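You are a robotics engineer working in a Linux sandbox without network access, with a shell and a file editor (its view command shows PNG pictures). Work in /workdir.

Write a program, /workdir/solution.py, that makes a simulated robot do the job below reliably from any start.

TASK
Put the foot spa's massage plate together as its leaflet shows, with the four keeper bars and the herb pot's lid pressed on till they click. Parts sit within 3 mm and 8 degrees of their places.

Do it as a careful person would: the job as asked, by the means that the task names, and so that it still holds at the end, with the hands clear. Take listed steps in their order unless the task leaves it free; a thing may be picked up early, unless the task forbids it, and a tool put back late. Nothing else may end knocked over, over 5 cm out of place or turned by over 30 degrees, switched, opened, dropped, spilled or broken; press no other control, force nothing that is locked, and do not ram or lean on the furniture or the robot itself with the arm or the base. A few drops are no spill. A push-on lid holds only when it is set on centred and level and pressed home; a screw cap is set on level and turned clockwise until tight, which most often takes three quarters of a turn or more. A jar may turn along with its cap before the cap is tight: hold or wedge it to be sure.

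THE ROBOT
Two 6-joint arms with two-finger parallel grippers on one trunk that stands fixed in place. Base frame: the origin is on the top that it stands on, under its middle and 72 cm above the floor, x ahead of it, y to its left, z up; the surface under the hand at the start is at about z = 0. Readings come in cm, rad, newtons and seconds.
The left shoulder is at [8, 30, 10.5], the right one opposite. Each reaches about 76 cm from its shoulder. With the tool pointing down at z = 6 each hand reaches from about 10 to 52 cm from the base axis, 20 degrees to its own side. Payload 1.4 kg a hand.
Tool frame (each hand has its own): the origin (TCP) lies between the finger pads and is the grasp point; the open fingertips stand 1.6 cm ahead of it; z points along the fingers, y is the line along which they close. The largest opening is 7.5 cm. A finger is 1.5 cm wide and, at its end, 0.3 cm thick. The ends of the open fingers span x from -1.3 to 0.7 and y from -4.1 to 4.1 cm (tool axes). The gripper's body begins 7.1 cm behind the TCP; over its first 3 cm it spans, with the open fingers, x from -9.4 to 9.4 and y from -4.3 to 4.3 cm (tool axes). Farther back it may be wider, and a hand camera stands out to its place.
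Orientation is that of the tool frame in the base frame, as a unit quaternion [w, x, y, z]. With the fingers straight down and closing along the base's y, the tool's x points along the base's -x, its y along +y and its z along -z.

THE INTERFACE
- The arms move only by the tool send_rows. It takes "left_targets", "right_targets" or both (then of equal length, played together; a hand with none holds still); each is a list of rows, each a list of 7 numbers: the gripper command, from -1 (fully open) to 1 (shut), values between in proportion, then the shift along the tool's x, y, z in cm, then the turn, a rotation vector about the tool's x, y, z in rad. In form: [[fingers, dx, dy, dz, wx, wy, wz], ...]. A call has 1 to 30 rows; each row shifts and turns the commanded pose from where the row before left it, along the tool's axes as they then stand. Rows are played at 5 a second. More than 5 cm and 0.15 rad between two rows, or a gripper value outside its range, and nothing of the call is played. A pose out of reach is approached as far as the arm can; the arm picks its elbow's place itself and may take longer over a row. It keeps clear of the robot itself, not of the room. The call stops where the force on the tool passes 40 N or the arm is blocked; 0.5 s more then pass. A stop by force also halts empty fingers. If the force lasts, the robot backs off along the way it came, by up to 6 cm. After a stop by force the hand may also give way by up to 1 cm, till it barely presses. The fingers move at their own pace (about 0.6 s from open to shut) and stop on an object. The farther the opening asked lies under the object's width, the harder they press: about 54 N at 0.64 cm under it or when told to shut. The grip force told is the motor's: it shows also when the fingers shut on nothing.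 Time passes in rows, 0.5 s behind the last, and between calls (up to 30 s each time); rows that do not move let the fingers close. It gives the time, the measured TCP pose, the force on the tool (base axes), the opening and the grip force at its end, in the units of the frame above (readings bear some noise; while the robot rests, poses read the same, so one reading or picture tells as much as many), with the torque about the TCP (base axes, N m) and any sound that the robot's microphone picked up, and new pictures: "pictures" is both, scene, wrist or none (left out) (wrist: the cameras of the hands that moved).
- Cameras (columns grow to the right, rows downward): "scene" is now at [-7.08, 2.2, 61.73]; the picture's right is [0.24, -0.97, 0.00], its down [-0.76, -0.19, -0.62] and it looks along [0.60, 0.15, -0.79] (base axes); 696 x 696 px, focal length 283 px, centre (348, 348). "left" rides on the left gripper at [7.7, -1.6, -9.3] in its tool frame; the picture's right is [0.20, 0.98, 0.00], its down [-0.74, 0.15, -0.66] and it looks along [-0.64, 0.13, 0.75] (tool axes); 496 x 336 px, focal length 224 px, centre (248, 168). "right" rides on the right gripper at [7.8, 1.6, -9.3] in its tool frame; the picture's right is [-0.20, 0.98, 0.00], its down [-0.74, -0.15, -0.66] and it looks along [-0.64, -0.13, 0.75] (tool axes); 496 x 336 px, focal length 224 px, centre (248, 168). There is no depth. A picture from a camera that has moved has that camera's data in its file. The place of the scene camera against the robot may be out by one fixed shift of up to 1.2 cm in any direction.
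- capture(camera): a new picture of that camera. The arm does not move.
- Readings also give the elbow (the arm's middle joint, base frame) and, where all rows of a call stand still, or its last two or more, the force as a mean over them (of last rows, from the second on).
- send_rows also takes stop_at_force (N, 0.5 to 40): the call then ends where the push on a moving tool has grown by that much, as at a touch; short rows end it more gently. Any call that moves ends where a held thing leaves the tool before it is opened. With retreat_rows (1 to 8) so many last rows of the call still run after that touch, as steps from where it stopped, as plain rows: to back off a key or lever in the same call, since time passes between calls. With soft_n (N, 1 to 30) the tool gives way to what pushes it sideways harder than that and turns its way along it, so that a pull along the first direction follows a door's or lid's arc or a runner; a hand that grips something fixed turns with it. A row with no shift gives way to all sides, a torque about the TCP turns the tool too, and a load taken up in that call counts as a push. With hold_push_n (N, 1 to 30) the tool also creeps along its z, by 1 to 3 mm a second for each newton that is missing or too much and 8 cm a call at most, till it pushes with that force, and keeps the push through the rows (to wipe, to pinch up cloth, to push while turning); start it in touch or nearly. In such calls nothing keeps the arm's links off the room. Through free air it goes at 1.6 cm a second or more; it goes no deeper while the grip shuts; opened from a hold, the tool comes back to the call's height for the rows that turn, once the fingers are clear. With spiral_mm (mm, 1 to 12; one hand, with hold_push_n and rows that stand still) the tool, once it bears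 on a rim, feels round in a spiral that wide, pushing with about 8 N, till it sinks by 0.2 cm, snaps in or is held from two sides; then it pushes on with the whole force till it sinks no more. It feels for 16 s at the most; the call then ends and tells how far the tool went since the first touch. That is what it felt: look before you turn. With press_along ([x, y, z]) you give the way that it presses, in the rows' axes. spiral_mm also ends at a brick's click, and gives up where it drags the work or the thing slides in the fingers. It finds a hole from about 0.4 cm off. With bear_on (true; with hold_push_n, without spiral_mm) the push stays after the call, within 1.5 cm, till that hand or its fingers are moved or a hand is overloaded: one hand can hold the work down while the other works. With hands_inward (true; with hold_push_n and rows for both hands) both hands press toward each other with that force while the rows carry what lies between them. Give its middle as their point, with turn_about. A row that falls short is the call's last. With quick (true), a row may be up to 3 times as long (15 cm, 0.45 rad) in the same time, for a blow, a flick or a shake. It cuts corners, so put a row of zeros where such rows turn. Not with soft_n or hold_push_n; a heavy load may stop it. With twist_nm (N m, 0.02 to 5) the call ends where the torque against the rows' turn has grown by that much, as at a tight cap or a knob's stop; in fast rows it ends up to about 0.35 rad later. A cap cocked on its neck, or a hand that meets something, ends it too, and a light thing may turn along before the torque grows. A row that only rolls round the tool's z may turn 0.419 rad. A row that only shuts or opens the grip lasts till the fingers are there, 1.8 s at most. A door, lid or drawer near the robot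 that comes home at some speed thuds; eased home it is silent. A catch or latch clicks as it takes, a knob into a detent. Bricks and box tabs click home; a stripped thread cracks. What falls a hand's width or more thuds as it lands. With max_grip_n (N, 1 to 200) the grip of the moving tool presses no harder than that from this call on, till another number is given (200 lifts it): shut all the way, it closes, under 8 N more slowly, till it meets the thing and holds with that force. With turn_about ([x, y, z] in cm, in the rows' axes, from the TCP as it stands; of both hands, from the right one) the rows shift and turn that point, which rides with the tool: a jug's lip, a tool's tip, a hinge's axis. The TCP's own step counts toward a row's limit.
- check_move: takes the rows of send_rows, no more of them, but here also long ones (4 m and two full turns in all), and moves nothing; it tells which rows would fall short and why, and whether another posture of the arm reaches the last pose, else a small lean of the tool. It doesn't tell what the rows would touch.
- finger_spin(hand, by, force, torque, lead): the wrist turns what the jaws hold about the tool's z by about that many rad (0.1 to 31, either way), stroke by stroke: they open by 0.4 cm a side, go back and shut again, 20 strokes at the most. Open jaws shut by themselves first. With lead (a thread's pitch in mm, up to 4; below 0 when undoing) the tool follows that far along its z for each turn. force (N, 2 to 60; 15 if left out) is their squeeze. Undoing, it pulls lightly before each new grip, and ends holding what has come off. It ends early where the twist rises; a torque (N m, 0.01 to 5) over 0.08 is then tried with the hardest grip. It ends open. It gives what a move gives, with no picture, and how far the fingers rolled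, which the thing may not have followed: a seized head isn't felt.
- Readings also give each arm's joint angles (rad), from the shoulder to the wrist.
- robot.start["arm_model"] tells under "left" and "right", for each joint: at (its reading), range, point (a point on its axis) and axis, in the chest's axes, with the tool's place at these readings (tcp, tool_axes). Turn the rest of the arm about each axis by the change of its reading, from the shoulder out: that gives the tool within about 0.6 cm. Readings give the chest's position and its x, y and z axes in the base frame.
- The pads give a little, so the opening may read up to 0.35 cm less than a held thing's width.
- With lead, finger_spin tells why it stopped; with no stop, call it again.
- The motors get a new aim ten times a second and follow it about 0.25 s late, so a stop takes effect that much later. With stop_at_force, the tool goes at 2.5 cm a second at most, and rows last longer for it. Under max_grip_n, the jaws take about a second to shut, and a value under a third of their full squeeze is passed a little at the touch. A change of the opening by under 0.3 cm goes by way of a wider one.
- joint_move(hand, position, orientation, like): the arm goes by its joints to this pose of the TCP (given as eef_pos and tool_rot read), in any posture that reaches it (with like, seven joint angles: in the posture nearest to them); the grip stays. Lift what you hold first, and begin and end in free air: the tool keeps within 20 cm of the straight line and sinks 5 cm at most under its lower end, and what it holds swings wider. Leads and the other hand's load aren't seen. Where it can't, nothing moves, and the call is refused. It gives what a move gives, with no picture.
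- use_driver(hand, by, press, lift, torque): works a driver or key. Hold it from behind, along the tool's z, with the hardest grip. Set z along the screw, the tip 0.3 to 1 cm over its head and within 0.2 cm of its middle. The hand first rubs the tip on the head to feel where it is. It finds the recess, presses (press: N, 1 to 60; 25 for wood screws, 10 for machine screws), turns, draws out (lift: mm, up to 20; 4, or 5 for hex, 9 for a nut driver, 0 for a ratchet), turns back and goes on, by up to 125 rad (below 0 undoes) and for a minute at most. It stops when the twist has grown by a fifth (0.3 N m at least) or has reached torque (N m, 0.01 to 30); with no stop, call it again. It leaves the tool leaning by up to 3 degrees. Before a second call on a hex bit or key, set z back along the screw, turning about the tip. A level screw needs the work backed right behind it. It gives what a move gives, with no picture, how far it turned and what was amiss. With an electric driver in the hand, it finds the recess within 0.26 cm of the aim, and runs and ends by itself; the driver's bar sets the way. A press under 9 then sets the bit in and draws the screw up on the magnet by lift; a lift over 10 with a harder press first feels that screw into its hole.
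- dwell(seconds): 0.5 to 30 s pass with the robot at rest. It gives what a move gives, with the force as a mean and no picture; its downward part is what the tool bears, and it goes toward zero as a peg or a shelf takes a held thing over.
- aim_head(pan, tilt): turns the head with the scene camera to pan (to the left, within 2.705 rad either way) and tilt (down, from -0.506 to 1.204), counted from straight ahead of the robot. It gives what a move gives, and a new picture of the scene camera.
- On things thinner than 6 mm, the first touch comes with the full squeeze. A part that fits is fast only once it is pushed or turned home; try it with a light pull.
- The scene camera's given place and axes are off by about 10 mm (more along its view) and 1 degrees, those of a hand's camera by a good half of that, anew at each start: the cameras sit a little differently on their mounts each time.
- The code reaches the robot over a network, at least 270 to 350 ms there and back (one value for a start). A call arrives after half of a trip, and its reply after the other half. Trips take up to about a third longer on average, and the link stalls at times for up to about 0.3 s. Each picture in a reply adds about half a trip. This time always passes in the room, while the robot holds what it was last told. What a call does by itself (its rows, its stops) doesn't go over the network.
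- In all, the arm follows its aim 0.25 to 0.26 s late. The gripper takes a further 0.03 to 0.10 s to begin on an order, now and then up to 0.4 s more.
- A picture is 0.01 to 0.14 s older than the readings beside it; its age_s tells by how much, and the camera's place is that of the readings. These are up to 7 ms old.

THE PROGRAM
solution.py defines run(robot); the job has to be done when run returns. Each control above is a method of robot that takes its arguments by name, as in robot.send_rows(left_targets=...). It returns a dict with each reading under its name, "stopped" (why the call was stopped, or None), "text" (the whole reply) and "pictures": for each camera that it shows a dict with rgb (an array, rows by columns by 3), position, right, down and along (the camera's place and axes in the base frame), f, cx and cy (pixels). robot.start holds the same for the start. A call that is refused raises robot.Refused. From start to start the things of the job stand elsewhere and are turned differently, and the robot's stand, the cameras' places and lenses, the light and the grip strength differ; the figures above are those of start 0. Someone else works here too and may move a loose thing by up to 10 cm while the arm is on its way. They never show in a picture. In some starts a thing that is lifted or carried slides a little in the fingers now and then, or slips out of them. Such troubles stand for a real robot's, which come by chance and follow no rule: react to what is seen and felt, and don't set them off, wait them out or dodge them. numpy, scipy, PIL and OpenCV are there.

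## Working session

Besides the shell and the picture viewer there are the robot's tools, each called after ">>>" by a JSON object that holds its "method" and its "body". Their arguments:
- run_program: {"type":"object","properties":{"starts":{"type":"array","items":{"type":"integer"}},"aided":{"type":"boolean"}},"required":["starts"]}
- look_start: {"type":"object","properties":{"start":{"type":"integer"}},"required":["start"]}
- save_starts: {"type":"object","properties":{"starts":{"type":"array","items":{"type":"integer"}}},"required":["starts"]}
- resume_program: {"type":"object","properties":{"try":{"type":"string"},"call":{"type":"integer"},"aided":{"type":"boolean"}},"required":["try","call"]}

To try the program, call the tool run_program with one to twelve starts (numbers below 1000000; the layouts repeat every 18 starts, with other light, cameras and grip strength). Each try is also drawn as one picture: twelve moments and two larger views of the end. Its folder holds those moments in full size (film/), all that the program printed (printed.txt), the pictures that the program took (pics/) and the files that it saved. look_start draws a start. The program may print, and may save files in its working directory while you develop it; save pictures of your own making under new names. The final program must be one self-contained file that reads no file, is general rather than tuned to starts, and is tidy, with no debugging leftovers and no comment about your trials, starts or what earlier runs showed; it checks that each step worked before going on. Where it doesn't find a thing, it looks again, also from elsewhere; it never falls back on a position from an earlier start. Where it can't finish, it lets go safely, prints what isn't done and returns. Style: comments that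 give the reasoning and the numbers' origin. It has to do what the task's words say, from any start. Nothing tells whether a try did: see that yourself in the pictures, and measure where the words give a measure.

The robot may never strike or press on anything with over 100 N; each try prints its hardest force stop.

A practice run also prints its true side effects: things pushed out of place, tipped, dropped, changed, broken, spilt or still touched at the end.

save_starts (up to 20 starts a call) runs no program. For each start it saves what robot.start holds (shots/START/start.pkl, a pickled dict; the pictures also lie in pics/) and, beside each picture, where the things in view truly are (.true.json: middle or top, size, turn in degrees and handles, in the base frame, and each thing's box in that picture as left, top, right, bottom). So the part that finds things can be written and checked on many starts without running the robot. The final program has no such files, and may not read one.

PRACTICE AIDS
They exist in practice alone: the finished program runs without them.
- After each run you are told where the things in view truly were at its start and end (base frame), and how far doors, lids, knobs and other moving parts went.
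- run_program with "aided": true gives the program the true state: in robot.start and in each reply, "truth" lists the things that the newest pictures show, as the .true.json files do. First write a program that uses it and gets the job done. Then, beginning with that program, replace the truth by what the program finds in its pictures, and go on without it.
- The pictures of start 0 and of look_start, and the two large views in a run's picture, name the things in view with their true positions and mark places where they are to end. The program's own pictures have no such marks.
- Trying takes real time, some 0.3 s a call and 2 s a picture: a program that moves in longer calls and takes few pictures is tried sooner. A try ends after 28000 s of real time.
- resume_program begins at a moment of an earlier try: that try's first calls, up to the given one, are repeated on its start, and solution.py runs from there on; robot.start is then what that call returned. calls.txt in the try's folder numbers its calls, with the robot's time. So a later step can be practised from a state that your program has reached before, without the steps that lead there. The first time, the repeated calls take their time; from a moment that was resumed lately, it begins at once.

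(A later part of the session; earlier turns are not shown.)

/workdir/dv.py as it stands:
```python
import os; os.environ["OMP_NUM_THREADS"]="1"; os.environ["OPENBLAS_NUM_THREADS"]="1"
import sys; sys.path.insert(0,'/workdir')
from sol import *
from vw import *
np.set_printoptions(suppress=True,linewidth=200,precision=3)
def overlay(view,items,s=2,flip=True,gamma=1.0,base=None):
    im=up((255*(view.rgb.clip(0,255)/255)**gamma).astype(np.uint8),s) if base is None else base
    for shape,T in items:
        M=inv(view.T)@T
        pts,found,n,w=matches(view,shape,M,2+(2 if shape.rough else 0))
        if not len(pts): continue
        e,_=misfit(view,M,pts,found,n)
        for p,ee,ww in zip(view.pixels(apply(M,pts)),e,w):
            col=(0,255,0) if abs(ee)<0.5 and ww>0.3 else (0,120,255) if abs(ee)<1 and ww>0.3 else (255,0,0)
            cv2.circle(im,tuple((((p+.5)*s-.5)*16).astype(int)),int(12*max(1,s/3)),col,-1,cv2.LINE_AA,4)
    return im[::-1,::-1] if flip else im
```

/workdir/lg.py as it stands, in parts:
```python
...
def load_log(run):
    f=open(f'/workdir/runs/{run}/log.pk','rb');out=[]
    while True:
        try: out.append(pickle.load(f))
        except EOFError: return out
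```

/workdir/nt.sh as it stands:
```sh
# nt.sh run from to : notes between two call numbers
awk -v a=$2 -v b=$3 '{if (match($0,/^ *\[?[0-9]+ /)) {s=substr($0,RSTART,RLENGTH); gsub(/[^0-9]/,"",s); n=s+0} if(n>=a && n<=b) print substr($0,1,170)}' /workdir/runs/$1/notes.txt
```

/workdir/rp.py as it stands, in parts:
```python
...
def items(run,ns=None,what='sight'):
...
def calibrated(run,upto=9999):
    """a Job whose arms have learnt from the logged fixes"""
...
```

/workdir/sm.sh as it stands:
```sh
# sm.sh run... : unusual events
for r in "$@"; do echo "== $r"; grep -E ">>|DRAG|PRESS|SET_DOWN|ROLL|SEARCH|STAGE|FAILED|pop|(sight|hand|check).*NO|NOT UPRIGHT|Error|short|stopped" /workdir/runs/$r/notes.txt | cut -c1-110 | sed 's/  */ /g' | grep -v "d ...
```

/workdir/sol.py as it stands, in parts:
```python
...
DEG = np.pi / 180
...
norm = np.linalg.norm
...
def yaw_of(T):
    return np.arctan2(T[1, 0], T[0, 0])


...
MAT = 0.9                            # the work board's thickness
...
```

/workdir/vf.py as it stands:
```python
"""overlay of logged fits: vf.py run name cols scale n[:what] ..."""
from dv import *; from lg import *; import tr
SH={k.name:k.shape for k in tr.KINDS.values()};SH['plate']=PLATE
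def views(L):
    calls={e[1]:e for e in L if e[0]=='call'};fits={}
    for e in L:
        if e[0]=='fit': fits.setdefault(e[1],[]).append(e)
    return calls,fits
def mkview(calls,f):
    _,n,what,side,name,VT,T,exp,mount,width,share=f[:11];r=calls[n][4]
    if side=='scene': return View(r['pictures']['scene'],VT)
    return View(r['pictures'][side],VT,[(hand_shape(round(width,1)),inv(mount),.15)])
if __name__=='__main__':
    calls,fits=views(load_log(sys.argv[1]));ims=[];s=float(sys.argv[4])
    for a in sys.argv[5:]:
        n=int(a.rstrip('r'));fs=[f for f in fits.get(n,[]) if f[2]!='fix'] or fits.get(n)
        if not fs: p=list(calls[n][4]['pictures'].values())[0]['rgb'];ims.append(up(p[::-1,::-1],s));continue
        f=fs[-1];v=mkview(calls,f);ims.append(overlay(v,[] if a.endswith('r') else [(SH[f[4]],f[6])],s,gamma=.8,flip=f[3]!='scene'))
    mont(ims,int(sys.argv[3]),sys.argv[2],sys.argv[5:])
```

>>> {"method": "run_program", "body": {"starts": [3008,44,45,46,47,48], "aided": true}}

```text
start 3008: the program ran to its end; ended at 1136 s after 426 calls; force stops 0; side effects: none; picture: runs/018_start3008/film.png
truly, at the start (base frame, cm): ribbed brown roller middle [51.4, 8.5, 2.6], turned -90.0 degrees; ribbed brown roller middle [39.4, -36.5, 2.6], turned -90.0 degrees; knobbed orange roller middle [51.4, -36.5, 2.6], turned -90.0 degrees; knobbed orange roller middle [39.4, 8.5, 2.6], turned -90.0 degrees; fluted teal roller middle [45.4, 8.5, 2.6], turned -90.0 degrees; fluted teal roller middle [45.4, -36.5, 2.6], turned -90.0 degrees; pumice disc middle [19.7, -10.7, 2.2], turned -98.0 degrees; herb pot middle [31.3, 2.0, 2.3], turned 117.0 degrees; keeper bar middle [31.7, -26.8, 1.5], turned -13.0 degrees; keeper bar middle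 [14.1, -7.7, 0.6], turned -178.0 degrees; keeper bar middle [25.5, 5.5, 1.5], turned 2.0 degrees; herb pot lid middle [15.8, -19.5, 0.8], turned 70.0 degrees; yellow t-shirt middle [34.6, 30.4, 3.0]; massage plate middle [45.3, -14.0, 2.8], turned -90.0 degrees; massage work board middle [38.5, -14.0, 1.4], turned -90.0 degrees; green t-shirt middle [33.9, -56.0, 2.6]
truly, at the end (base frame, cm): ribbed brown roller middle [40.4, -6.0, 3.3], turned -90.0 degrees; ribbed brown roller middle [40.5, -22.0, 3.3], turned -90.0 degrees; knobbed orange roller middle [45.4, -21.9, 3.3], turned -90.0 degrees; knobbed orange roller middle [45.5, -5.9, 3.3], turned -90.0 degrees; fluted teal roller middle [50.4, -5.9, 3.3], turned -90.0 degrees; fluted teal roller middle [50.4, -21.9, 3.3], turned 90.0 degrees; pumice disc middle [41.4, -14.0, 3.2], turned 135.0 degrees; herb pot middle [49.5, -14.0, 2.9], turned 87.0 degrees; keeper bar middle [45.4, -9.5, 4.5], turned -90.0 degrees; keeper bar middle [45.4, -18.5, 4.5], turned 90.0 degrees; keeper bar middle [45.4, -25.5, 4.5], turned 90.0 degrees; keeper bar middle [45.4, -2.5, 4.5], turned -90.0 degrees; herb pot lid middle [49.5, -14.0, 4.6], turned -121.0 degrees; green t-shirt middle [33.9, -56.0, 2.6]; yellow t-shirt middle [34.6, 30.4, 3.0]; folded child's t-shirt middle [59.0, -59.0, 3.1], turned -89.0 degrees
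[103] trouble: staged
[290] the keeper bar did not go in; lifting it for another try
[297] the keeper bar did not go in; lifting it for another try
[305] the keeper bar did not go in; lifting it for another try
[426] done: all parts are in place, and the bars and the lid clicked

start 44: the program ran to its end; ended at 853 s after 333 calls; force stops 0; side effects: none; picture: runs/018_start44/film.png
truly, at the start (base frame, cm): ribbed brown roller middle [51.4, 23.5, 2.6], turned -90.0 degrees; ribbed brown roller middle [39.4, -21.5, 2.6], turned -90.0 degrees; knobbed orange roller middle [51.4, -21.5, 2.6], turned -90.0 degrees; knobbed orange roller middle [39.4, 23.5, 2.6], turned -90.0 degrees; fluted teal roller middle [45.4, 23.5, 2.6], turned -90.0 degrees; fluted teal roller middle [45.4, -21.5, 2.6], turned -90.0 degrees; pumice disc middle [31.0, 17.8, 2.6], turned -118.0 degrees; herb pot middle [24.8, -4.2, 2.3], turned -35.0 degrees; keeper bar middle [31.5, -18.5, 1.5], turned 3.0 degrees; keeper bar middle [19.9, 18.2, 0.6], turned -2.0 degrees; keeper bar middle [23.4, -16.7, 1.5], turned 176.0 degrees; keeper bar middle [25.5, 20.5, 1.5], turned 2.0 degrees; herb pot lid middle [20.8, 2.8, 1.4], turned 12.0 degrees; green t-shirt middle [33.9, -41.0, 2.6]; yellow t-shirt middle [34.6, 45.4, 3.0]; folded child's t-shirt middle [59.0, -44.0, 3.1], turned -89.0 degrees
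truly, at the end (base frame, cm): ribbed brown roller middle [40.3, 9.1, 3.3], turned -90.0 degrees; ribbed brown roller middle [40.4, -6.9, 3.3], turned 90.0 degrees; knobbed orange roller middle [45.3, -6.9, 3.3], turned -90.0 degrees; knobbed orange roller middle [45.4, 9.1, 3.3], turned -90.0 degrees; fluted teal roller middle [50.3, 9.1, 3.3], turned -90.0 degrees; fluted teal roller middle [50.4, -7.0, 3.3], turned 90.0 degrees; pumice disc middle [41.4, 1.0, 3.2], turned -171.0 degrees; herb pot middle [49.4, 1.1, 2.9], turned -5.0 degrees; keeper bar middle [45.4, -3.5, 4.5], turned -90.0 degrees; keeper bar middle [45.3, 5.5, 4.5], turned 90.0 degrees; keeper bar middle [45.4, -10.5, 4.5], turned 90.0 degrees; keeper bar middle [45.3, 12.5, 4.5], turned 90.0 degrees; herb pot lid middle [49.4, 1.1, 4.6], turned -59.0 degrees; yellow t-shirt middle [34.6, 45.4, 3.0]; green t-shirt middle [33.9, -41.0, 2.6]
[196] the keeper bar did not go in; lifting it for another try
[333] done: all parts are in place, and the bars and the lid clicked

start 45: the program ran to its end; ended at 951 s after 341 calls; force stops 0; side effects: none; picture: runs/018_start45/film.png
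truly, at the start (base frame, cm): ribbed brown roller middle [51.4, 13.5, 2.6], turned -90.0 degrees; ribbed brown roller middle [39.4, -31.5, 2.6], turned -90.0 degrees; knobbed orange roller middle [51.4, -31.5, 2.6], turned -90.0 degrees; knobbed orange roller middle [39.4, 13.5, 2.6], turned -90.0 degrees; fluted teal roller middle [45.4, 13.5, 2.6], turned -90.0 degrees; fluted teal roller middle [45.4, -31.5, 2.6], turned -90.0 degrees; pumice disc middle [14.7, -19.5, 1.7], turned 174.0 degrees; herb pot middle [20.0, -26.8, 1.9], turned -3.0 degrees; keeper bar middle [29.1, -31.6, 1.5], turned 178.0 degrees; keeper bar middle [15.0, 2.1, 0.6], turned -43.0 degrees; keeper bar middle [24.3, -32.6, 1.5], turned 2.0 degrees; keeper bar middle [25.9, 3.6, 1.5], turned -163.0 degrees; herb pot lid middle [16.8, -12.6, 0.8], turned 35.0 degrees; yellow t-shirt middle [34.6, 35.4, 3.0]; massage plate middle [45.3, -9.0, 2.8], turned -90.0 degrees; massage work board middle [38.5, -9.0, 1.4], turned -90.0 degrees
truly, at the end (base frame, cm): ribbed brown roller middle [40.4, -1.0, 3.3], turned 90.0 degrees; ribbed brown roller middle [40.3, -17.0, 3.3], turned -90.0 degrees; knobbed orange roller middle [45.4, -17.0, 3.3], turned -90.0 degrees; knobbed orange roller middle [45.4, -0.9, 3.3], turned -90.0 degrees; fluted teal roller middle [50.4, -1.0, 3.3], turned -90.0 degrees; fluted teal roller middle [50.3, -17.0, 3.3], turned -90.0 degrees; pumice disc middle [41.3, -9.0, 3.2], turned 101.0 degrees; herb pot middle [49.3, -8.9, 2.9], turned -43.0 degrees; keeper bar middle [45.3, -4.5, 4.5], turned -90.0 degrees; keeper bar middle [45.3, 2.5, 4.5], turned 90.0 degrees; keeper bar middle [45.3, -20.5, 4.5], turned 90.0 degrees; keeper bar middle [45.3, -13.5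, 4.5], turned 90.0 degrees; herb pot lid middle [49.3, -8.9, 4.6], turned 15.0 degrees; green t-shirt middle [33.9, -51.0, 2.6]; yellow t-shirt middle [34.6, 35.4, 3.0]; folded child's t-shirt middle [59.0, -54.0, 3.1], turned -89.0 degrees
[49] trouble: the brown roller is not where it was seen
[61] trouble: the fingers missed the brown roller
[268] trouble: the herb pot is not where it was seen
[341] done: all parts are in place, and the bars and the lid clicked

start 46: the program ran to its end; ended at 824 s after 318 calls; force stops 0; side effects: none; picture: runs/018_start46/film.png
truly, at the start (base frame, cm): ribbed brown roller middle [51.4, 23.5, 2.6], turned -90.0 degrees; ribbed brown roller middle [39.4, -21.5, 2.6], turned -90.0 degrees; knobbed orange roller middle [51.4, -21.5, 2.6], turned -90.0 degrees; knobbed orange roller middle [39.4, 23.5, 2.6], turned -90.0 degrees; fluted teal roller middle [45.4, 23.5, 2.6], turned -90.0 degrees; fluted teal roller middle [45.4, -21.5, 2.6], turned -90.0 degrees; pumice disc middle [20.2, 16.3, 2.3], turned -25.0 degrees; herb pot middle [32.8, -2.5, 2.3], turned -175.0 degrees; keeper bar middle [18.1, -5.7, 1.2], turned 102.0 degrees; keeper bar middle [19.5, 4.8, 1.2], turned -60.0 degrees; keeper bar middle [20.1, -13.4, 1.3], turned 59.0 degrees; keeper bar middle [28.5, 23.5, 1.5], turned 169.0 degrees; herb pot lid middle [14.4, -23.2, 0.8], turned 90.0 degrees; green t-shirt middle [33.9, -41.0, 2.6]; yellow t-shirt middle [34.6, 45.4, 3.0]; folded child's t-shirt middle [59.0, -44.0, 3.1], turned -89.0 degrees
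truly, at the end (base frame, cm): ribbed brown roller middle [40.4, 9.0, 3.3], turned -90.0 degrees; ribbed brown roller middle [40.4, -7.0, 3.3], turned -90.0 degrees; knobbed orange roller middle [45.4, -7.0, 3.3], turned 90.0 degrees; knobbed orange roller middle [45.4, 9.0, 3.3], turned -90.0 degrees; fluted teal roller middle [50.4, 9.1, 3.3], turned -90.0 degrees; fluted teal roller middle [50.4, -7.0, 3.3], turned -90.0 degrees; pumice disc middle [41.4, 1.1, 3.2], turned 29.0 degrees; herb pot middle [49.4, 1.0, 2.9], turned -141.0 degrees; keeper bar middle [45.4, -10.5, 4.5], turned 90.0 degrees; keeper bar middle [45.4, 5.5, 4.5], turned 90.0 degrees; keeper bar middle [45.4, -3.5, 4.5], turned -91.0 degrees; keeper bar middle [45.4, 12.5, 4.5], turned -90.0 degrees; herb pot lid middle [49.4, 1.0, 4.6], turned -91.0 degrees; yellow t-shirt middle [34.6, 45.4, 3.0]; green t-shirt middle [33.9, -41.0, 2.6]
[318] done: all parts are in place, and the bars and the lid clicked

start 47: the program ran to its end; ended at 1077 s after 386 calls; force stops 0; side effects: none; picture: runs/018_start47/film.png
truly, at the start (base frame, cm): ribbed brown roller middle [51.4, 13.5, 2.6], turned -90.0 degrees; ribbed brown roller middle [39.4, -31.5, 2.6], turned -90.0 degrees; knobbed orange roller middle [51.4, -31.5, 2.6], turned -90.0 degrees; knobbed orange roller middle [39.4, 13.5, 2.6], turned -90.0 degrees; fluted teal roller middle [45.4, 13.5, 2.6], turned -90.0 degrees; fluted teal roller middle [45.4, -31.5, 2.6], turned -90.0 degrees; pumice disc middle [24.8, 19.0, 2.6], turned 104.0 degrees; herb pot middle [17.5, 13.0, 1.4], turned 50.0 degrees; keeper bar middle [26.0, -34.4, 1.5], turned -40.0 degrees; keeper bar middle [22.8, -7.9,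 1.5], turned 76.0 degrees; keeper bar middle [20.7, -21.4, 1.4], turned 128.0 degrees; keeper bar middle [19.8, 1.1, 1.3], turned -95.0 degrees; herb pot lid middle [24.1, 10.5, 1.7], turned 58.0 degrees; yellow t-shirt middle [34.6, 35.4, 3.0]; massage plate middle [45.3, -9.0, 2.8], turned -90.0 degrees; massage work board middle [38.5, -9.0, 1.4], turned -90.0 degrees
truly, at the end (base frame, cm): ribbed brown roller middle [40.3, -0.9, 3.3], turned -91.0 degrees; ribbed brown roller middle [40.4, -17.1, 3.3], turned -89.0 degrees; knobbed orange roller middle [45.4, -17.0, 3.3], turned 90.0 degrees; knobbed orange roller middle [45.4, -1.0, 3.3], turned -90.0 degrees; fluted teal roller middle [50.3, -1.0, 3.3], turned -90.0 degrees; fluted teal roller middle [50.4, -16.9, 3.3], turned -89.0 degrees; pumice disc middle [41.3, -9.0, 3.2], turned -134.0 degrees; herb pot middle [49.4, -8.9, 2.9], turned -11.0 degrees; keeper bar middle [45.3, -20.5, 4.5], turned 91.0 degrees; keeper bar middle [45.3, -13.5, 4.5], turned 92.0 degrees; keeper bar middle [45.3, 2.5, 4.5], turned -90.0 degrees; keeper bar middle [45.3, -4.5, 4.5], turned 89.0 degrees; herb pot lid middle [49.4, -8.9, 4.6], turned 16.0 degrees; green t-shirt middle [33.9, -51.0, 2.6]; yellow t-shirt middle [34.6, 35.4, 3.0]; folded child's t-shirt middle [59.0, -54.0, 3.1], turned -89.0 degrees
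[261] trouble: the keeper bar slipped out of the fingers
[386] done: all parts are in place, and the bars and the lid clicked

start 48: the program ran to its end; ended at 1354 s after 468 calls; force stops 0; side effects: none; picture: runs/018_start48/film.png
truly, at the start (base frame, cm): ribbed brown roller middle [46.4, 18.5, 2.6], turned -90.0 degrees; ribbed brown roller middle [34.4, -26.5, 2.6], turned -90.0 degrees; knobbed orange roller middle [46.4, -26.5, 2.6], turned -90.0 degrees; knobbed orange roller middle [34.4, 18.5, 2.6], turned -90.0 degrees; fluted teal roller middle [40.4, 18.5, 2.6], turned -90.0 degrees; fluted teal roller middle [40.4, -26.5, 2.6], turned -90.0 degrees; pumice disc middle [45.4, 26.7, 2.2], turned 156.0 degrees; herb pot middle [19.2, 4.2, 2.3], turned -87.0 degrees; keeper bar middle [11.4, -8.3, 0.6], turned -152.0 degrees; keeper bar middle [26.5, 15.5, 1.5], turned -2.0 degrees; keeper bar middle [40.0, -34.0, 1.1], turned -80.0 degrees; keeper bar middle [10.6, 15.6, 0.6], turned -164.0 degrees; herb pot lid middle [28.8, -24.0, 1.7], turned -161.0 degrees; yellow t-shirt middle [29.6, 40.4, 3.0]; green t-shirt middle [28.9, -46.0, 2.6]; folded child's t-shirt middle [54.0, -49.0, 3.1], turned -89.0 degrees
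truly, at the end (base frame, cm): ribbed brown roller middle [35.4, 4.0, 3.3], turned -90.0 degrees; ribbed brown roller middle [35.4, -12.0, 3.3], turned -90.0 degrees; knobbed orange roller middle [40.4, -12.0, 3.3], turned 90.0 degrees; knobbed orange roller middle [40.4, 4.0, 3.3], turned -90.0 degrees; fluted teal roller middle [45.4, 4.0, 3.3], turned -90.0 degrees; fluted teal roller middle [45.4, -12.0, 3.3], turned 90.0 degrees; pumice disc middle [36.3, -4.0, 3.2], turned 4.0 degrees; herb pot middle [44.3, -4.0, 2.9], turned -72.0 degrees; keeper bar middle [40.4, -8.5, 4.5], turned 90.0 degrees; keeper bar middle [40.4, 7.5, 4.5], turned 90.0 degrees; keeper bar middle [40.4, -15.5, 4.5], turned -90.0 degrees; keeper bar middle [40.4, 0.5, 4.5], turned 89.0 degrees; herb pot lid middle [44.3, -4.0, 4.6], turned -152.0 degrees; green t-shirt middle [28.9, -46.0, 2.6]; yellow t-shirt middle [29.6, 40.4, 3.0]; folded child's t-shirt middle [54.0, -49.0, 3.1], turned -89.0 degrees
[73] trouble: the orange roller slipped out of the fingers
[247] the keeper bar did not go in; lifting it for another try
[256] the keeper bar did not go in; lifting it for another try
[266] the keeper bar did not go in; lifting it for another try
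[329] trouble: the keeper bar is not where it was seen
[339] trouble: the keeper bar is not where it was seen
[342] trouble: stopped in row 9 (right hand): the arm was blocked (forearm on something outside); the commanded pose is now the measured one
[353] trouble: the keeper bar is not where it was seen
[386] trouble: the herb pot is not where it was seen
[468] done: all parts are in place, and the bars and the lid clicked
```

```bash
cd /workdir; bash sm.sh 018_start3008 018_start44 018_start45 018_start46 018_start47 018_start48 | cut -c1-1500; bash nt.sh 018_start48 222 356 | cut -c1-175
```

```text
== 018_start3008
==== STAGED roller;103 t291 >> trouble: staged; 111 check 0.43/87 (-0.3 -2.9 6.4 | 1.9 0.0 0.4) NO;111 >> seat CHANGED to filled=False; 153 check 0.91/81 (-0.3 -1.3 4.3 | -1.7 -0.0 -0.2) NO;185 t515 SET_DOWN;202 t575 SET_DOWN;==== STAGED lost bar; lowered in 2 (-0.7 -1.4 8.2 | -0.2 -0.8 -0.1) [-2.8, 1.1, 25.7] FAILED;290 t792 >> the keeper bar did not go in; lifting it for another try; lowered in 2 (-0.5 -0.2 8.2 | -0.1 -0.8 0.3) [-1.2, -1.8, 24.1] FAILED;297 t806 >> the keeper bar did not go in; lifting it for another try; lowered in 2 (-0.5 -0.6 7.9 | 0.2 -1.1 -0.0) [-5.4, -1.2, 23.0] FAILED;305 t822 >> the keeper bar did not go in; lifting it for another try;306 t824 SET_DOWN;315 >> seat CHANGED to filled=True; 318 check 0.67/128 (-0.6 1.9 0.9 | -0.8 0.9 -0.2) NO; 318 sight keeper bar 1.00/12 NO; 320 check 0.69/113 (-3.7 -1.2 -0.8 | 0.8 2.8 0.4) NO; 320 sight keeper bar 0.86/39 NO;
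== 018_start44
 lowered in 5 (-1.4 0.1 -0.3 | 0.7 -0.5 0.1) [-4.6, -3.2, 26.6] FAILED;196 t516 >> the keeper bar did not go in; lifting it for another try;
== 018_start45
 49 sight brown roller 0.63/68 NO;49 t160 >> trouble: the brown roller is not where it was seen;61 t204 >> trouble: the fingers missed the brown roller; 268 sight herb pot 0.59/131 NO;268 t770 >> trouble: the herb pot is not where it was seen;
== 018_start46

== 018_start47
 166 sight keeper bar 0.92/54 (0.9 34.0 8.1 | 5.1 6.5 -3.9)[22.7 -32.9 2.3] NOT UPRIGHT; [189 t530.6] heard: pop;190 t533 PRESS;242 t662 SET_DOWN; [261 t721.0] stopped: stopped in row 8 (left hand): the held thing left the tool; the commanded pose is no;261 t721 >> trouble: the keeper bar slipped out of the fingers; [281 t775.3] heard: pop;283 t780 PRESS; [331 t913.9] heard: pop, pop, pop, pop;333 t918 PRESS;339 t934 PRESS;350 t970 PRESS;357 t997 PRESS;
== 018_start48
73 t204 >> trouble: the orange roller slipped out of the fingers; lowered in 2 (0.4 -2.3 5.6 | -0.8 -1.1 -0.0) [-7.0, -4.2, 21.9] FAILED;247 t656 >> the keeper bar did not go in; lifting it for another try; lowered in 2 (1.8 -2.3 6.0 | 0.1 -1.6 -0.1) [-6.1, -2.5, 19.8] FAILED;256 t674 >> the keeper bar did not go in; lifting it for another try; lowered in 2 (1.9 -0.7 5.9 | -0.2 -1.6 -0.0) [-6.2, -1.5, 17.2] FAILED;266 t694 >> the keeper bar did not go in; lifting it for another try;267 t697 SET_DOWN; 277 check 0.54/124 (2.2 1.4 -0.5 | 1.1 -0.4 0.1) NO; 277 sight keeper bar 0.81/80 (-1.5 2.0 -9.4 | 11.3 1.3 -0.5)[39.0 0.5 3.5] NOT UPRIGHT;277 >> seat CHANGED to filled=True;277 t729 PRESS; 279 check 0.58/124 (1.5 1.9 -0.4 | 3.3 -1.8 0.4) NO; 279 sight keeper bar 0.79/81 (-1.3 2.0 -9.4 | 11.4 1.6 -0.5)[39.0 0.5 3.5] NOT UPRIGHT; lowered in 5 (1.1 0.4 -12.6 | 0.1 -0.1 -0.1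) [-0.6, -0.6, 0.9] FAILED;289 t778 PRESS; lowered in 5 (-3.2 0.1 -3.3 | -1.9 0.8 0.5) [0.2, 11.0, 24.8] FAILED;301 t813 PRESS; lowered in 5 (-2.4 -1.7 -4.9 | 0.2 0.2 -0.1) [0.1, -0.9, 25.7] FAILED;315 t852 PRESS; lowered in 5 (-0.3 -0.7 -4.1 | 0.2 -0.5 -0.0) [1.1, -0.4, 24.1] FAILED; 329 check 0.55/100 (-2.2 0.7 -2.5 | -3.3 0.3 0.1) NO; 329 sight keeper bar 0.98/12 NO;329 t882 >> trouble: the keeper bar is not where it was seen; 336 check 0.53/125 (2.4 2.0 0.4 | 4.9 -1.4 0.4) NO; 336 sight keeper bar 0.72/107 (25.5 0.9 -11.0 | 12.7 -2.1 0.6)[41.7 0.4 3.4] NOT UPRIGHT; 339 sight keeper bar 1.00/9 NO;339 t935 >> 
  222 lower [39.2 -8.7 4.5] tilt 7 pitch 7 side 5 roll 30 (0.2 -0.1 14.2 | 0.2 0.0 -0.0)
    [223 t603.8] heard: snap
   lowered in 1 (-0.6 0.6 -0.4 | 0.0 0.0 -0.0) [-1.3, -0.6, 4.6] True
   229 fix r 0.00/0 NO
   229 sight keeper bar 0.96/128 (-10.0 30.7 1.3 | 0.4 -0.2 -1.3)[9.3 15.3 0.7]
230 t616 TAKE keeper bar right [9.3 15.3 0.7] tilt 14 pitch 16 side -4 roll -25 gap 1.2 at -2.4
   settled in 1 (0.1 1.3 0.6 | -0.1 0.1 0.2)
   sunk in 0 (0.2 -0.5 0.9 | -0.2 0.2 0.2)
   width 1.12
   236 fix r 0.93/541 (0.6 -0.9 -0.2 | 0.1 -0.0 -0.0)
   236 hand 0.96/53 (6.9 0.9 -0.9 | 0.5 14.7 0.7)
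   238 fix r 0.84/493 (0.8 -0.9 -0.9 | 0.1 0.2 0.0)
   238 hand 0.92/53 (-0.4 0.1 0.0 | -0.3 -0.4 0.0)
   settled in 2 (0.4 0.3 0.1 | 0.1 0.4 0.2)
   241 fix r 0.85/469 (-0.4 0.9 0.6 | 0.0 -0.2 0.2)
   241 hand 0.93/54 (0.3 0.0 -0.2 | -0.4 0.3 0.5)
   settled in 4 (-0.0 -1.9 -0.9 | -0.4 0.3 -0.2)
  245 lower [39.1 0.3 4.5] tilt 28 pitch 22 side 22 roll 40 (-0.0 -1.9 12.1 | -0.4 0.3 -0.2)
   lowered in 2 (0.4 -2.3 5.6 | -0.8 -1.1 -0.0) [-7.0, -4.2, 21.9] FAILED
247 t656 >> the keeper bar did not go in; lifting it for another try
   250 fix r 0.85/481 (-0.7 0.6 -0.8 | 0.1 0.0 0.2)
   250 hand 0.91/53 (0.6 -0.0 1.1 | -0.0 4.6 0.1)
   settled in 2 (-0.5 -0.5 -0.6 | -0.4 0.1 0.0)
   253 fix r 0.85/465 (1.2 -1.3 0.5 | 0.0 0.0 -0.2)
   253 hand 0.89/53 (0.2 -0.1 -0.0 | 0.2 0.2 -0.1)
   settled in 1 (-0.4 -0.3 -0.5 | -0.3 0.1 -0.0)
  254 lower [39.1 0.3 4.5] tilt 33 pitch 25 side 26 roll 40 (-0.4 -0.3 12.5 | -0.3 0.1 -0.0)
   lowered in 2 (1.8 -2.3 6.0 | 0.1 -1.6 -0.1) [-6.1, -2.5, 19.8] FAILED
256 t674 >> the keeper bar did not go in; lifting it for another try
   259 fix r 0.86/444 (-0.9 0.4 -0.0 | 0.0 -0.1 0.3)
   259 hand 0.90/54 (0.7 -0.0 0.4 | -0.1 2.2 0.2)
   settled in 2 (-0.4 -0.7 -1.5 | -0.4 0.3 -0.0)
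   262 fix r 0.84/461 (1.2 -1.2 -0.6 | 0.0 0.1 -0.1)
   262 hand 0.93/54 (0.4 -0.0 -0.3 | -0.1 0.3 0.2)
   settled in 2 (-0.0 -0.5 -1.5 | 0.1 -0.0 -0.2)
  264 lower [39.1 0.3 4.5] tilt 36 pitch 27 side 28 roll 40 (-0.0 -0.5 11.5 | 0.1 -0.0 -0.2)
   lowered in 2 (1.9 -0.7 5.9 | -0.2 -1.6 -0.0) [-6.2, -1.5, 17.2] FAILED
266 t694 >> the keeper bar did not go in; lifting it for another try
267 t697 SET_DOWN
   269 fix r 0.93/190 (-0.3 -0.2 -0.0 | -0.1 -0.1 -0.0)
   settled in 2 (-0.1 -1.2 -2.8 | -0.2 0.3 -0.2)
275 t722 INSPECT keeper bar [39.1 0.3 4.5] filled=False
   277 fix r 0.83/531 (-2.0 -0.5 0.0 | 0.1 0.1 0.3)
   277 check 0.54/124 (2.2 1.4 -0.5 | 1.1 -0.4 0.1) NO
   277 sight keeper bar 0.81/80 (-1.5 2.0 -9.4 | 11.3 1.3 -0.5)[39.0 0.5 3.5] NOT UPRIGHT
277 >> seat CHANGED to filled=True
277 t729 PRESS
277 t729 INSPECT keeper bar [39.1 0.3 4.5] filled=True
   279 fix r 0.70/572 (-1.3 -0.4 0.1 | -0.0 0.1 0.1)
   279 check 0.58/124 (1.5 1.9 -0.4 | 3.3 -1.8 0.4) NO
   279 sight keeper bar 0.79/81 (-1.3 2.0 -9.4 | 11.4 1.6 -0.5)[39.0 0.5 3.5] NOT UPRIGHT
   settled in 3 (-0.5 -0.2 -0.1 | -0.1 0.2 -0.1)
  283 lower [39.2 -0.1 6.6] tilt 14 pitch 6 side -12 roll 105 (-0.5 -0.2 9.9 | -0.1 0.2 -0.1)
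   lowered in 5 (1.1 0.4 -12.6 | 0.1 -0.1 -0.1) [-0.6, -0.6, 0.9] FAILED
289 t778 PRESS
289 t778 INSPECT keeper bar [39.1 7.3 4.5] filled=True
   292 fix l 0.69/254 (-0.4 -0.1 0.8 | -0.2 0.5 0.2)
   292 check 0.77/125 (0.2 -0.4 2.3 | 0.6 1.4 0.2) True
   292 sight keeper bar 0.77/125 (0.0 0.0 0.0 | 0.0 0.0 0.0)[39.1 7.3 4.5]
   settled in 2 (0.3 -0.3 0.7 | 0.2 -0.0 -0.3)
  295 lower [39.2 7.7 6.6] tilt 14 pitch 1 side 14 roll -94 (0.3 -0.3 10.7 | 0.2 -0.0 -0.3)
   lowered in 5 (-3.2 0.1 -3.3 | -1.9 0.8 0.5) [0.2, 11.0, 24.8] FAILED
301 t813 PRESS
301 t813 INSPECT keeper bar [39.2 -8.7 4.5] filled=True
   304 fix r 0.74/529 (-0.5 0.8 -0.0 | 0.1 -0.1 0.1)
   304 check 0.93/108 (0.5 -0.4 -0.5 | -4.1 -0.2 -0.2) True
   304 sight keeper bar 0.93/108 (0.0 0.0 0.0 | 0.0 0.0 0.0)[39.2 -8.7 4.5]
   settled in 4 (-0.3 -0.3 2.0 | -0.0 -0.1 -0.0)
  309 lower [39.0 -8.7 6.6] tilt 7 pitch 8 side 5 roll 28 (-0.3 -0.3 12.0 | -0.0 -0.1 -0.0)
   lowered in 5 (-2.4 -1.7 -4.9 | 0.2 0.2 -0.1) [0.1, -0.9, 25.7] FAILED
315 t852 PRESS
315 t852 INSPECT keeper bar [39.3 -15.7 4.5] filled=True
   317 fix r 0.86/477 (-0.0 -0.7 -1.1 | 0.1 -0.1 -0.2)
   317 check 0.94/111 (0.6 -0.0 -0.8 | 0.6 -0.3 -0.2) True
   317 sight keeper bar 0.94/111 (0.0 0.0 0.0 | 0.0 0.0 0.0)[39.3 -15.7 4.5]
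   settled in 2 (-0.3 -0.4 -2.3 | -0.2 0.3 -0.2)
  320 lower [39.1 -15.8 6.6] tilt 7 pitch 9 side 2 roll 5 (-0.3 -0.4 7.7 | -0.2 0.3 -0.2)
   lowered in 5 (-0.3 -0.7 -4.1 | 0.2 -0.5 -0.0) [1.1, -0.4, 24.1] FAILED
   329 fix r 0.88/450 (-0.9 1.3 0.7 | 0.1 -0.1 0.2)
   329 check 0.55/100 (-2.2 0.7 -2.5 | -3.3 0.3 0.1) NO
   329 sight keeper bar 0.98/12 NO
329 t882 >> trouble: the keeper bar is not where it was seen
329 t882 RECOVER
  334 spot pot[17.7 3.7 2.3] lid[28.4 -24.7 1.7] bar[24.6 8.0 1.5] pumice[43.4 26.3 2.6] | missing
334 t897 INSPECT keeper bar [39.1 0.3 4.5] filled=False
   336 fix r 0.84/532 (-0.6 -0.6 -0.0 | 0.1 0.0 -0.0)
   336 check 0.53/125 (2.4 2.0 0.4 | 4.9 -1.4 0.4) NO
   336 sight keeper bar 0.72/107 (25.5 0.9 -11.0 | 12.7 -2.1 0.6)[41.7 0.4 3.4] NOT UPRIGHT
   339 fix r 0.82/295 (0.5 -0.9 0.4 | 0.1 -0.5 -0.2)
   339 sight keeper bar 1.00/9 NO
339 t935 >> trouble: the keeper bar is not where it was seen
339 t935 RECOVER
    [342 t956.0] stopped: stopped in row 9 (right hand): the arm was blocked (forearm on something outside); the commanded pose is now the measured one
342 t956 >> trouble: stopped in row 9 (right hand): the arm was blocked (forearm on something outside); the commanded pose is now the measured one
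342 t956 RECOVER
  346 spot pot[17.7 3.7 2.3] lid[28.2 -24.7 1.7] bar[24.6 8.0 1.5] pumice[43.4 26.3 2.6] | missing
346 t965 INSPECT keeper bar [39.1 0.3 4.5] filled=False
   348 fix r 0.86/527 (-0.4 -0.6 -0.0 | 0.2 0.2 0.1)
   348 check 0.48/126 (3.2 2.4 0.9 | 5.1 -0.9 -0.5) NO
   348 sight keeper bar 0.76/59 (3.3 0.4 -15.7 | 7.7 -4.7 1.2)[39.5 0.3 2.9]
   353 fix l 0.79/434 (-0.2 0.8 -1.4 | -0.1 -0.1 -0.1)
   353 sight keeper bar 0.82/48 NO
353 t1015 >> trouble: the keeper bar is not where it was seen
353 t1015 RECOVER
```

```bash
cd /workdir; bash nt.sh 018_start47 318 372 | cut -c1-175; python3 vf.py 018_start48 a 3 1.05 236 241 250 259 262 277
```

```text
   318 fix l 0.00/0 NO
   318 sight pumice disc 0.98/105 (-2.8 0.2 0.1 | -0.7 0.1 0.0)[20.8 20.2 2.6]
319 t878 TAKE pumice disc left [20.8 20.2 2.6] tilt 8 pitch 4 side 7 roll -87 gap 1.2 
   settled in 1 (0.0 0.3 1.7 | 0.0 0.0 -0.0)
   sunk in 0 (0.7 -0.3 -0.9 | 0.1 -0.2 -0.2)
   width 3.99
   326 fix l 0.84/444 (0.5 0.8 -1.3 | -0.2 0.0 0.1)
   326 hand 0.92/83 (-0.1 -0.1 -1.8 | 0.1 -0.3 0.0)
   settled in 1 (-0.6 -0.3 -2.4 | 0.3 0.7 -0.1)
   328 fix l 0.84/370 (0.6 -0.1 -0.0 | -0.0 -0.1 0.0)
   328 hand 0.92/83 (0.1 -0.1 -0.2 | -0.0 0.3 -0.0)
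  328 lower [37.4 -7.8 3.2] tilt 7 pitch 9 side -7 roll 111 (0.2 -0.4 14.9 | 0.3 0.3 0.0)
   lowered in 1 (0.8 1.7 -1.2 | 0.1 -0.3 0.1) [2.3, -5.6, 2.0] True
    [331 t913.9] heard: pop, pop, pop, pop
   333 fix l 0.72/489 (-0.2 0.2 1.4 | -0.0 -0.4 -0.2)
   333 check 0.95/105 (0.1 0.6 0.8 | -1.6 -2.1 -0.0) True
333 t918 PRESS
333 t918 INSPECT keeper bar [41.4 -3.3 4.5] filled=True
   335 fix l 0.80/606 (-1.0 -2.1 -1.0 | 0.1 -0.2 -0.2)
   335 check 0.87/125 (0.6 -0.4 -0.6 | 2.4 1.5 -1.8) True
   335 sight keeper bar 0.87/125 (0.0 0.0 0.0 | 0.0 0.0 0.0)[41.4 -3.3 4.5]
   settled in 1 (-0.4 0.4 0.7 | 0.5 0.3 -0.1)
  337 lower [40.8 -3.4 6.5] tilt 21 pitch 14 side -20 roll 111 (-0.4 0.4 10.7 | 0.5 0.3 -0.1)
    [338 t931.1] heard: snap
   lowered in 1 (-0.2 0.4 0.4 | 0.2 -0.2 -0.1) [0.1, -4.2, 4.8] True
339 t934 PRESS
339 t934 INSPECT keeper bar [41.4 -12.3 4.5] filled=True
   343 fix r 0.68/538 (-1.0 1.4 0.0 | -0.1 -0.0 0.1)
   343 check 0.88/116 (0.1 -0.1 1.4 | -0.6 -0.3 1.5) True
   343 sight keeper bar 0.88/116 (0.0 0.0 0.0 | 0.0 0.0 0.0)[41.4 -12.3 4.5]
   settled in 4 (0.2 -0.2 -1.8 | -0.3 0.1 0.2)
  348 lower [41.1 -12.0 6.6] tilt 14 pitch 4 side 13 roll -102 (0.2 -0.2 8.2 | -0.3 0.1 0.2)
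    [349 t967.9] heard: snap
   lowered in 1 (0.0 -1.5 0.8 | -0.4 -0.3 0.1) [1.0, 1.6, 7.1] True
350 t970 PRESS
350 t970 INSPECT keeper bar [41.4 3.7 4.5] filled=True
   353 fix l 0.74/365 (-0.5 -0.6 -0.9 | 0.1 0.4 0.1)
   353 check 0.85/122 (-0.3 -0.1 1.0 | -0.2 -0.2 -0.3) True
   353 sight keeper bar 0.85/122 (0.0 0.0 0.0 | 0.0 0.0 0.0)[41.4 3.7 4.5]
   settled in 1 (-0.0 -0.6 1.1 | 0.4 0.2 -0.1)
  355 lower [41.5 4.3 6.5] tilt 21 pitch 8 side 20 roll -101 (-0.0 -0.6 11.1 | 0.4 0.2 -0.1)
    [356 t994.7] heard: snap
   lowered in 1 (-2.9 -0.5 0.6 | -0.6 0.6 0.1) [4.0, 0.6, 3.8] True
357 t997 PRESS
357 t997 INSPECT keeper bar [41.4 -19.3 4.5] filled=True
   360 fix r 0.75/296 (-0.8 0.3 0.8 | -0.0 -0.0 -0.6)
   360 check 0.91/128 (-0.4 0.3 1.5 | -0.5 0.2 0.3) True
   360 sight keeper bar 0.91/128 (0.0 0.0 0.0 | 0.0 0.0 0.0)[41.4 -19.3 4.5]
   settled in 2 (-0.9 -0.5 0.2 | -0.3 0.0 -0.1)
  363 lower [41.4 -19.7 6.6] tilt 14 pitch 2 side -14 roll 90 (-0.9 -0.5 10.2 | -0.3 0.0 -0.1)
    [364 t1021.6] heard: snap
   lowered in 1 (-1.4 1.3 0.5 | 0.8 0.3 0.0) [-0.6, -2.5, 6.9] True
   368 fix r 0.56/40 NO
   368 sight herb pot lid 0.77/140 (-5.9 4.2 0.0 | -0.0 0.1 0.0)[20.1 11.7 1.7]
369 t1032 TAKE herb pot lid right [20.1 11.7 1.7] tilt 14 pitch 5 side -14 roll 102 gap 1.2 
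   settled in 2 (-0.7 0.0 -1.0 | 0.2 0.1 0.1)
   sunk in 0 (0.6 0.9 1.3 | 0.2 -0.1 0.0)
   width 3.83
```

View /workdir/v/a.png

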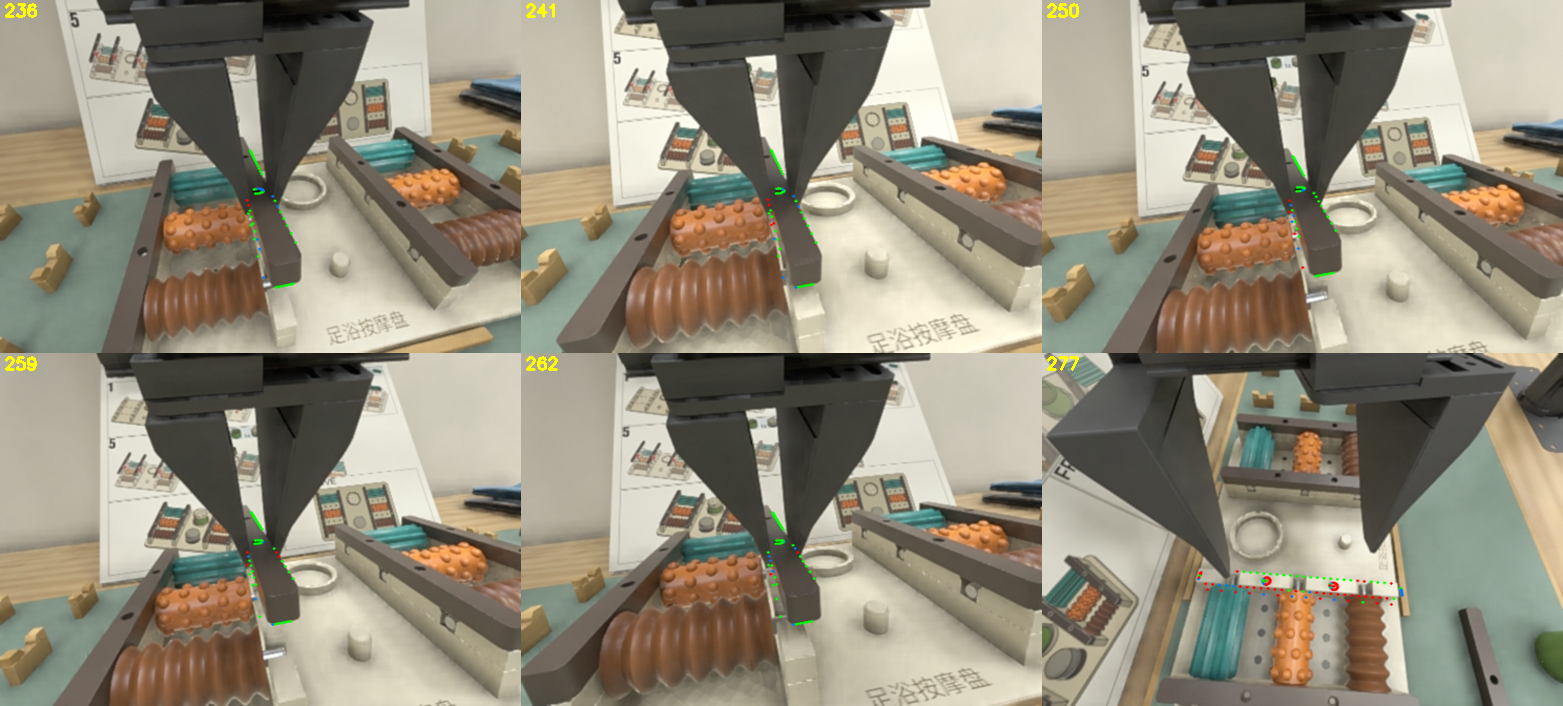

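```bash
cd /workdir; cat > t3.py <<'E'
from rp import *
run=sys.argv[1];L=load_log(run);calls,fits=views(L);J,_,_=calibrated(run,340);P=J.bench.plate
tp=[t for e in L if e[0]=='call' for t in e[4].get('truth',[]) if t['name']=='massage plate'][0]['centre'];sh=P[:3,3]-[tp[0],tp[1],MAT]
for n in (236,238,241,250,253,259,262):
    f=[f for f in fits[n] if f[2]=='hand'][0];t=min((t for t in calls[n][4]['truth'] if t['name']=='keeper bar'),key=lambda t:norm(np.array(t['centre'])+sh-f[6][:3,3]))
    print(n,(f[6][:3,3]-sh).round(2),'yaw %.1f pitch %.1f'%(yaw_of(f[6])/DEG,np.arcsin(f[6][2,0])/DEG),{k:v for k,v in t.items() if k not in('name','box')})
for n in range(337,345):
    r=calls[n][4];print(n,calls[n][2],[len(v) for k,v in calls[n][3].items() if 'targets' in k],[k for k in calls[n][3]],*[(s[0],r.get(s+'_eef_pos'),r.get(s+'_elbow')) for s in('left','right')])
for n in (341,342): print(np.round(calls[n][4]['right_joint angles'],2),calls[n][4]['right_force'])
E
python3 t3.py 018_start48; python3 vf.py 018_start47 a 2 1.3 328r 333r
```

```text
236 [39.54  0.76  7.24] yaw 0.6 pitch -14.8 {'centre': [40.2, 0.8, 7.1], 'size': [1.2, 15.0, 1.1], 'yaw': 92.0, 'tilt': 10, 'foot_top_z': [5.3, 8.9]}
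238 [40.13  0.41  6.79] yaw 1.0 pitch -0.9 {'centre': [40.8, 0.4, 6.7], 'size': [1.2, 15.0, 1.1], 'yaw': 92.0, 'tilt': 4, 'foot_top_z': [5.7, 7.8]}
241 [40.21  0.64  5.81] yaw 0.7 pitch -0.5 {'centre': [40.9, 0.6, 5.8], 'size': [1.2, 15.0, 1.1], 'yaw': 92.0, 'tilt': 5, 'foot_top_z': [4.6, 6.9]}
250 [40.31  0.74  7.08] yaw 0.8 pitch -4.3 {'centre': [41.0, 0.7, 7.0], 'size': [1.2, 15.0, 1.1], 'yaw': 91.0, 'tilt': 1, 'foot_top_z': [6.3, 7.7]}
253 [40.32  0.32  5.73] yaw 0.4 pitch -0.2 {'centre': [41.0, 0.3, 5.7], 'size': [1.2, 15.0, 1.1], 'yaw': 91.0, 'tilt': 3, 'foot_top_z': [4.7, 6.6]}
259 [40.21  0.68  7.34] yaw 1.0 pitch -2.0 {'centre': [40.9, 0.7, 7.3], 'size': [1.2, 15.0, 1.1], 'yaw': 92.0, 'tilt': 1, 'foot_top_z': [6.6, 8.0]}
262 [40.27  0.3   5.52] yaw 0.4 pitch -0.7 {'centre': [41.0, 0.3, 5.5], 'size': [1.2, 15.0, 1.1], 'yaw': 91.0, 'tilt': 3, 'foot_top_z': [4.6, 6.4]}
337 check_move [20] ['right_targets'] ('l', None, None) ('r', None, None)
338 send_rows [14] ['right_targets'] ('l', [17.86, 54.38, 13.51], [8.06, 33.99, 37.0]) ('r', [47.86, -0.32, 9.58], [23.78, -18.65, 28.71])
339 send_rows [1] ['right_targets', 'pictures'] ('l', [17.86, 54.38, 13.51], [8.06, 33.99, 37.0]) ('r', [47.87, -0.32, 9.58], [23.78, -18.65, 28.71])
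340 send_rows [4] ['right_targets', 'max_grip_n'] ('l', [17.85, 54.38, 13.51], [8.06, 33.99, 37.0]) ('r', [47.9, -0.28, 9.56], [24.09, -18.83, 28.55])
341 send_rows [3] ['right_targets'] ('l', [17.85, 54.38, 13.51], [8.06, 33.99, 37.0]) ('r', [48.23, -0.35, 10.81], [24.22, -18.43, 27.99])
342 send_rows [30] ['right_targets'] ('l', [17.87, 54.37, 13.51], [8.06, 33.99, 37.0]) ('r', [50.98, -14.44, 11.51], [23.85, -24.86, 30.93])
343 send_rows [4] ['right_targets', 'max_grip_n'] ('l', [17.87, 54.38, 13.51], [8.06, 33.99, 37.0]) ('r', [50.96, -14.38, 11.51], [23.85, -24.86, 30.93])
344 send_rows [3] ['right_targets'] ('l', [17.87, 54.38, 13.51], [8.06, 33.99, 37.0]) ('r', [51.4, -14.94, 12.83], [24.18, -24.98, 30.66])
[0.56 0.84 0.   0.71 1.2  1.55 0.53] [-5.0, -2.9, -2.2]
[0.29 0.69 0.   0.93 1.19 1.56 0.43] [-4.2, 1.9, -2.2]
```

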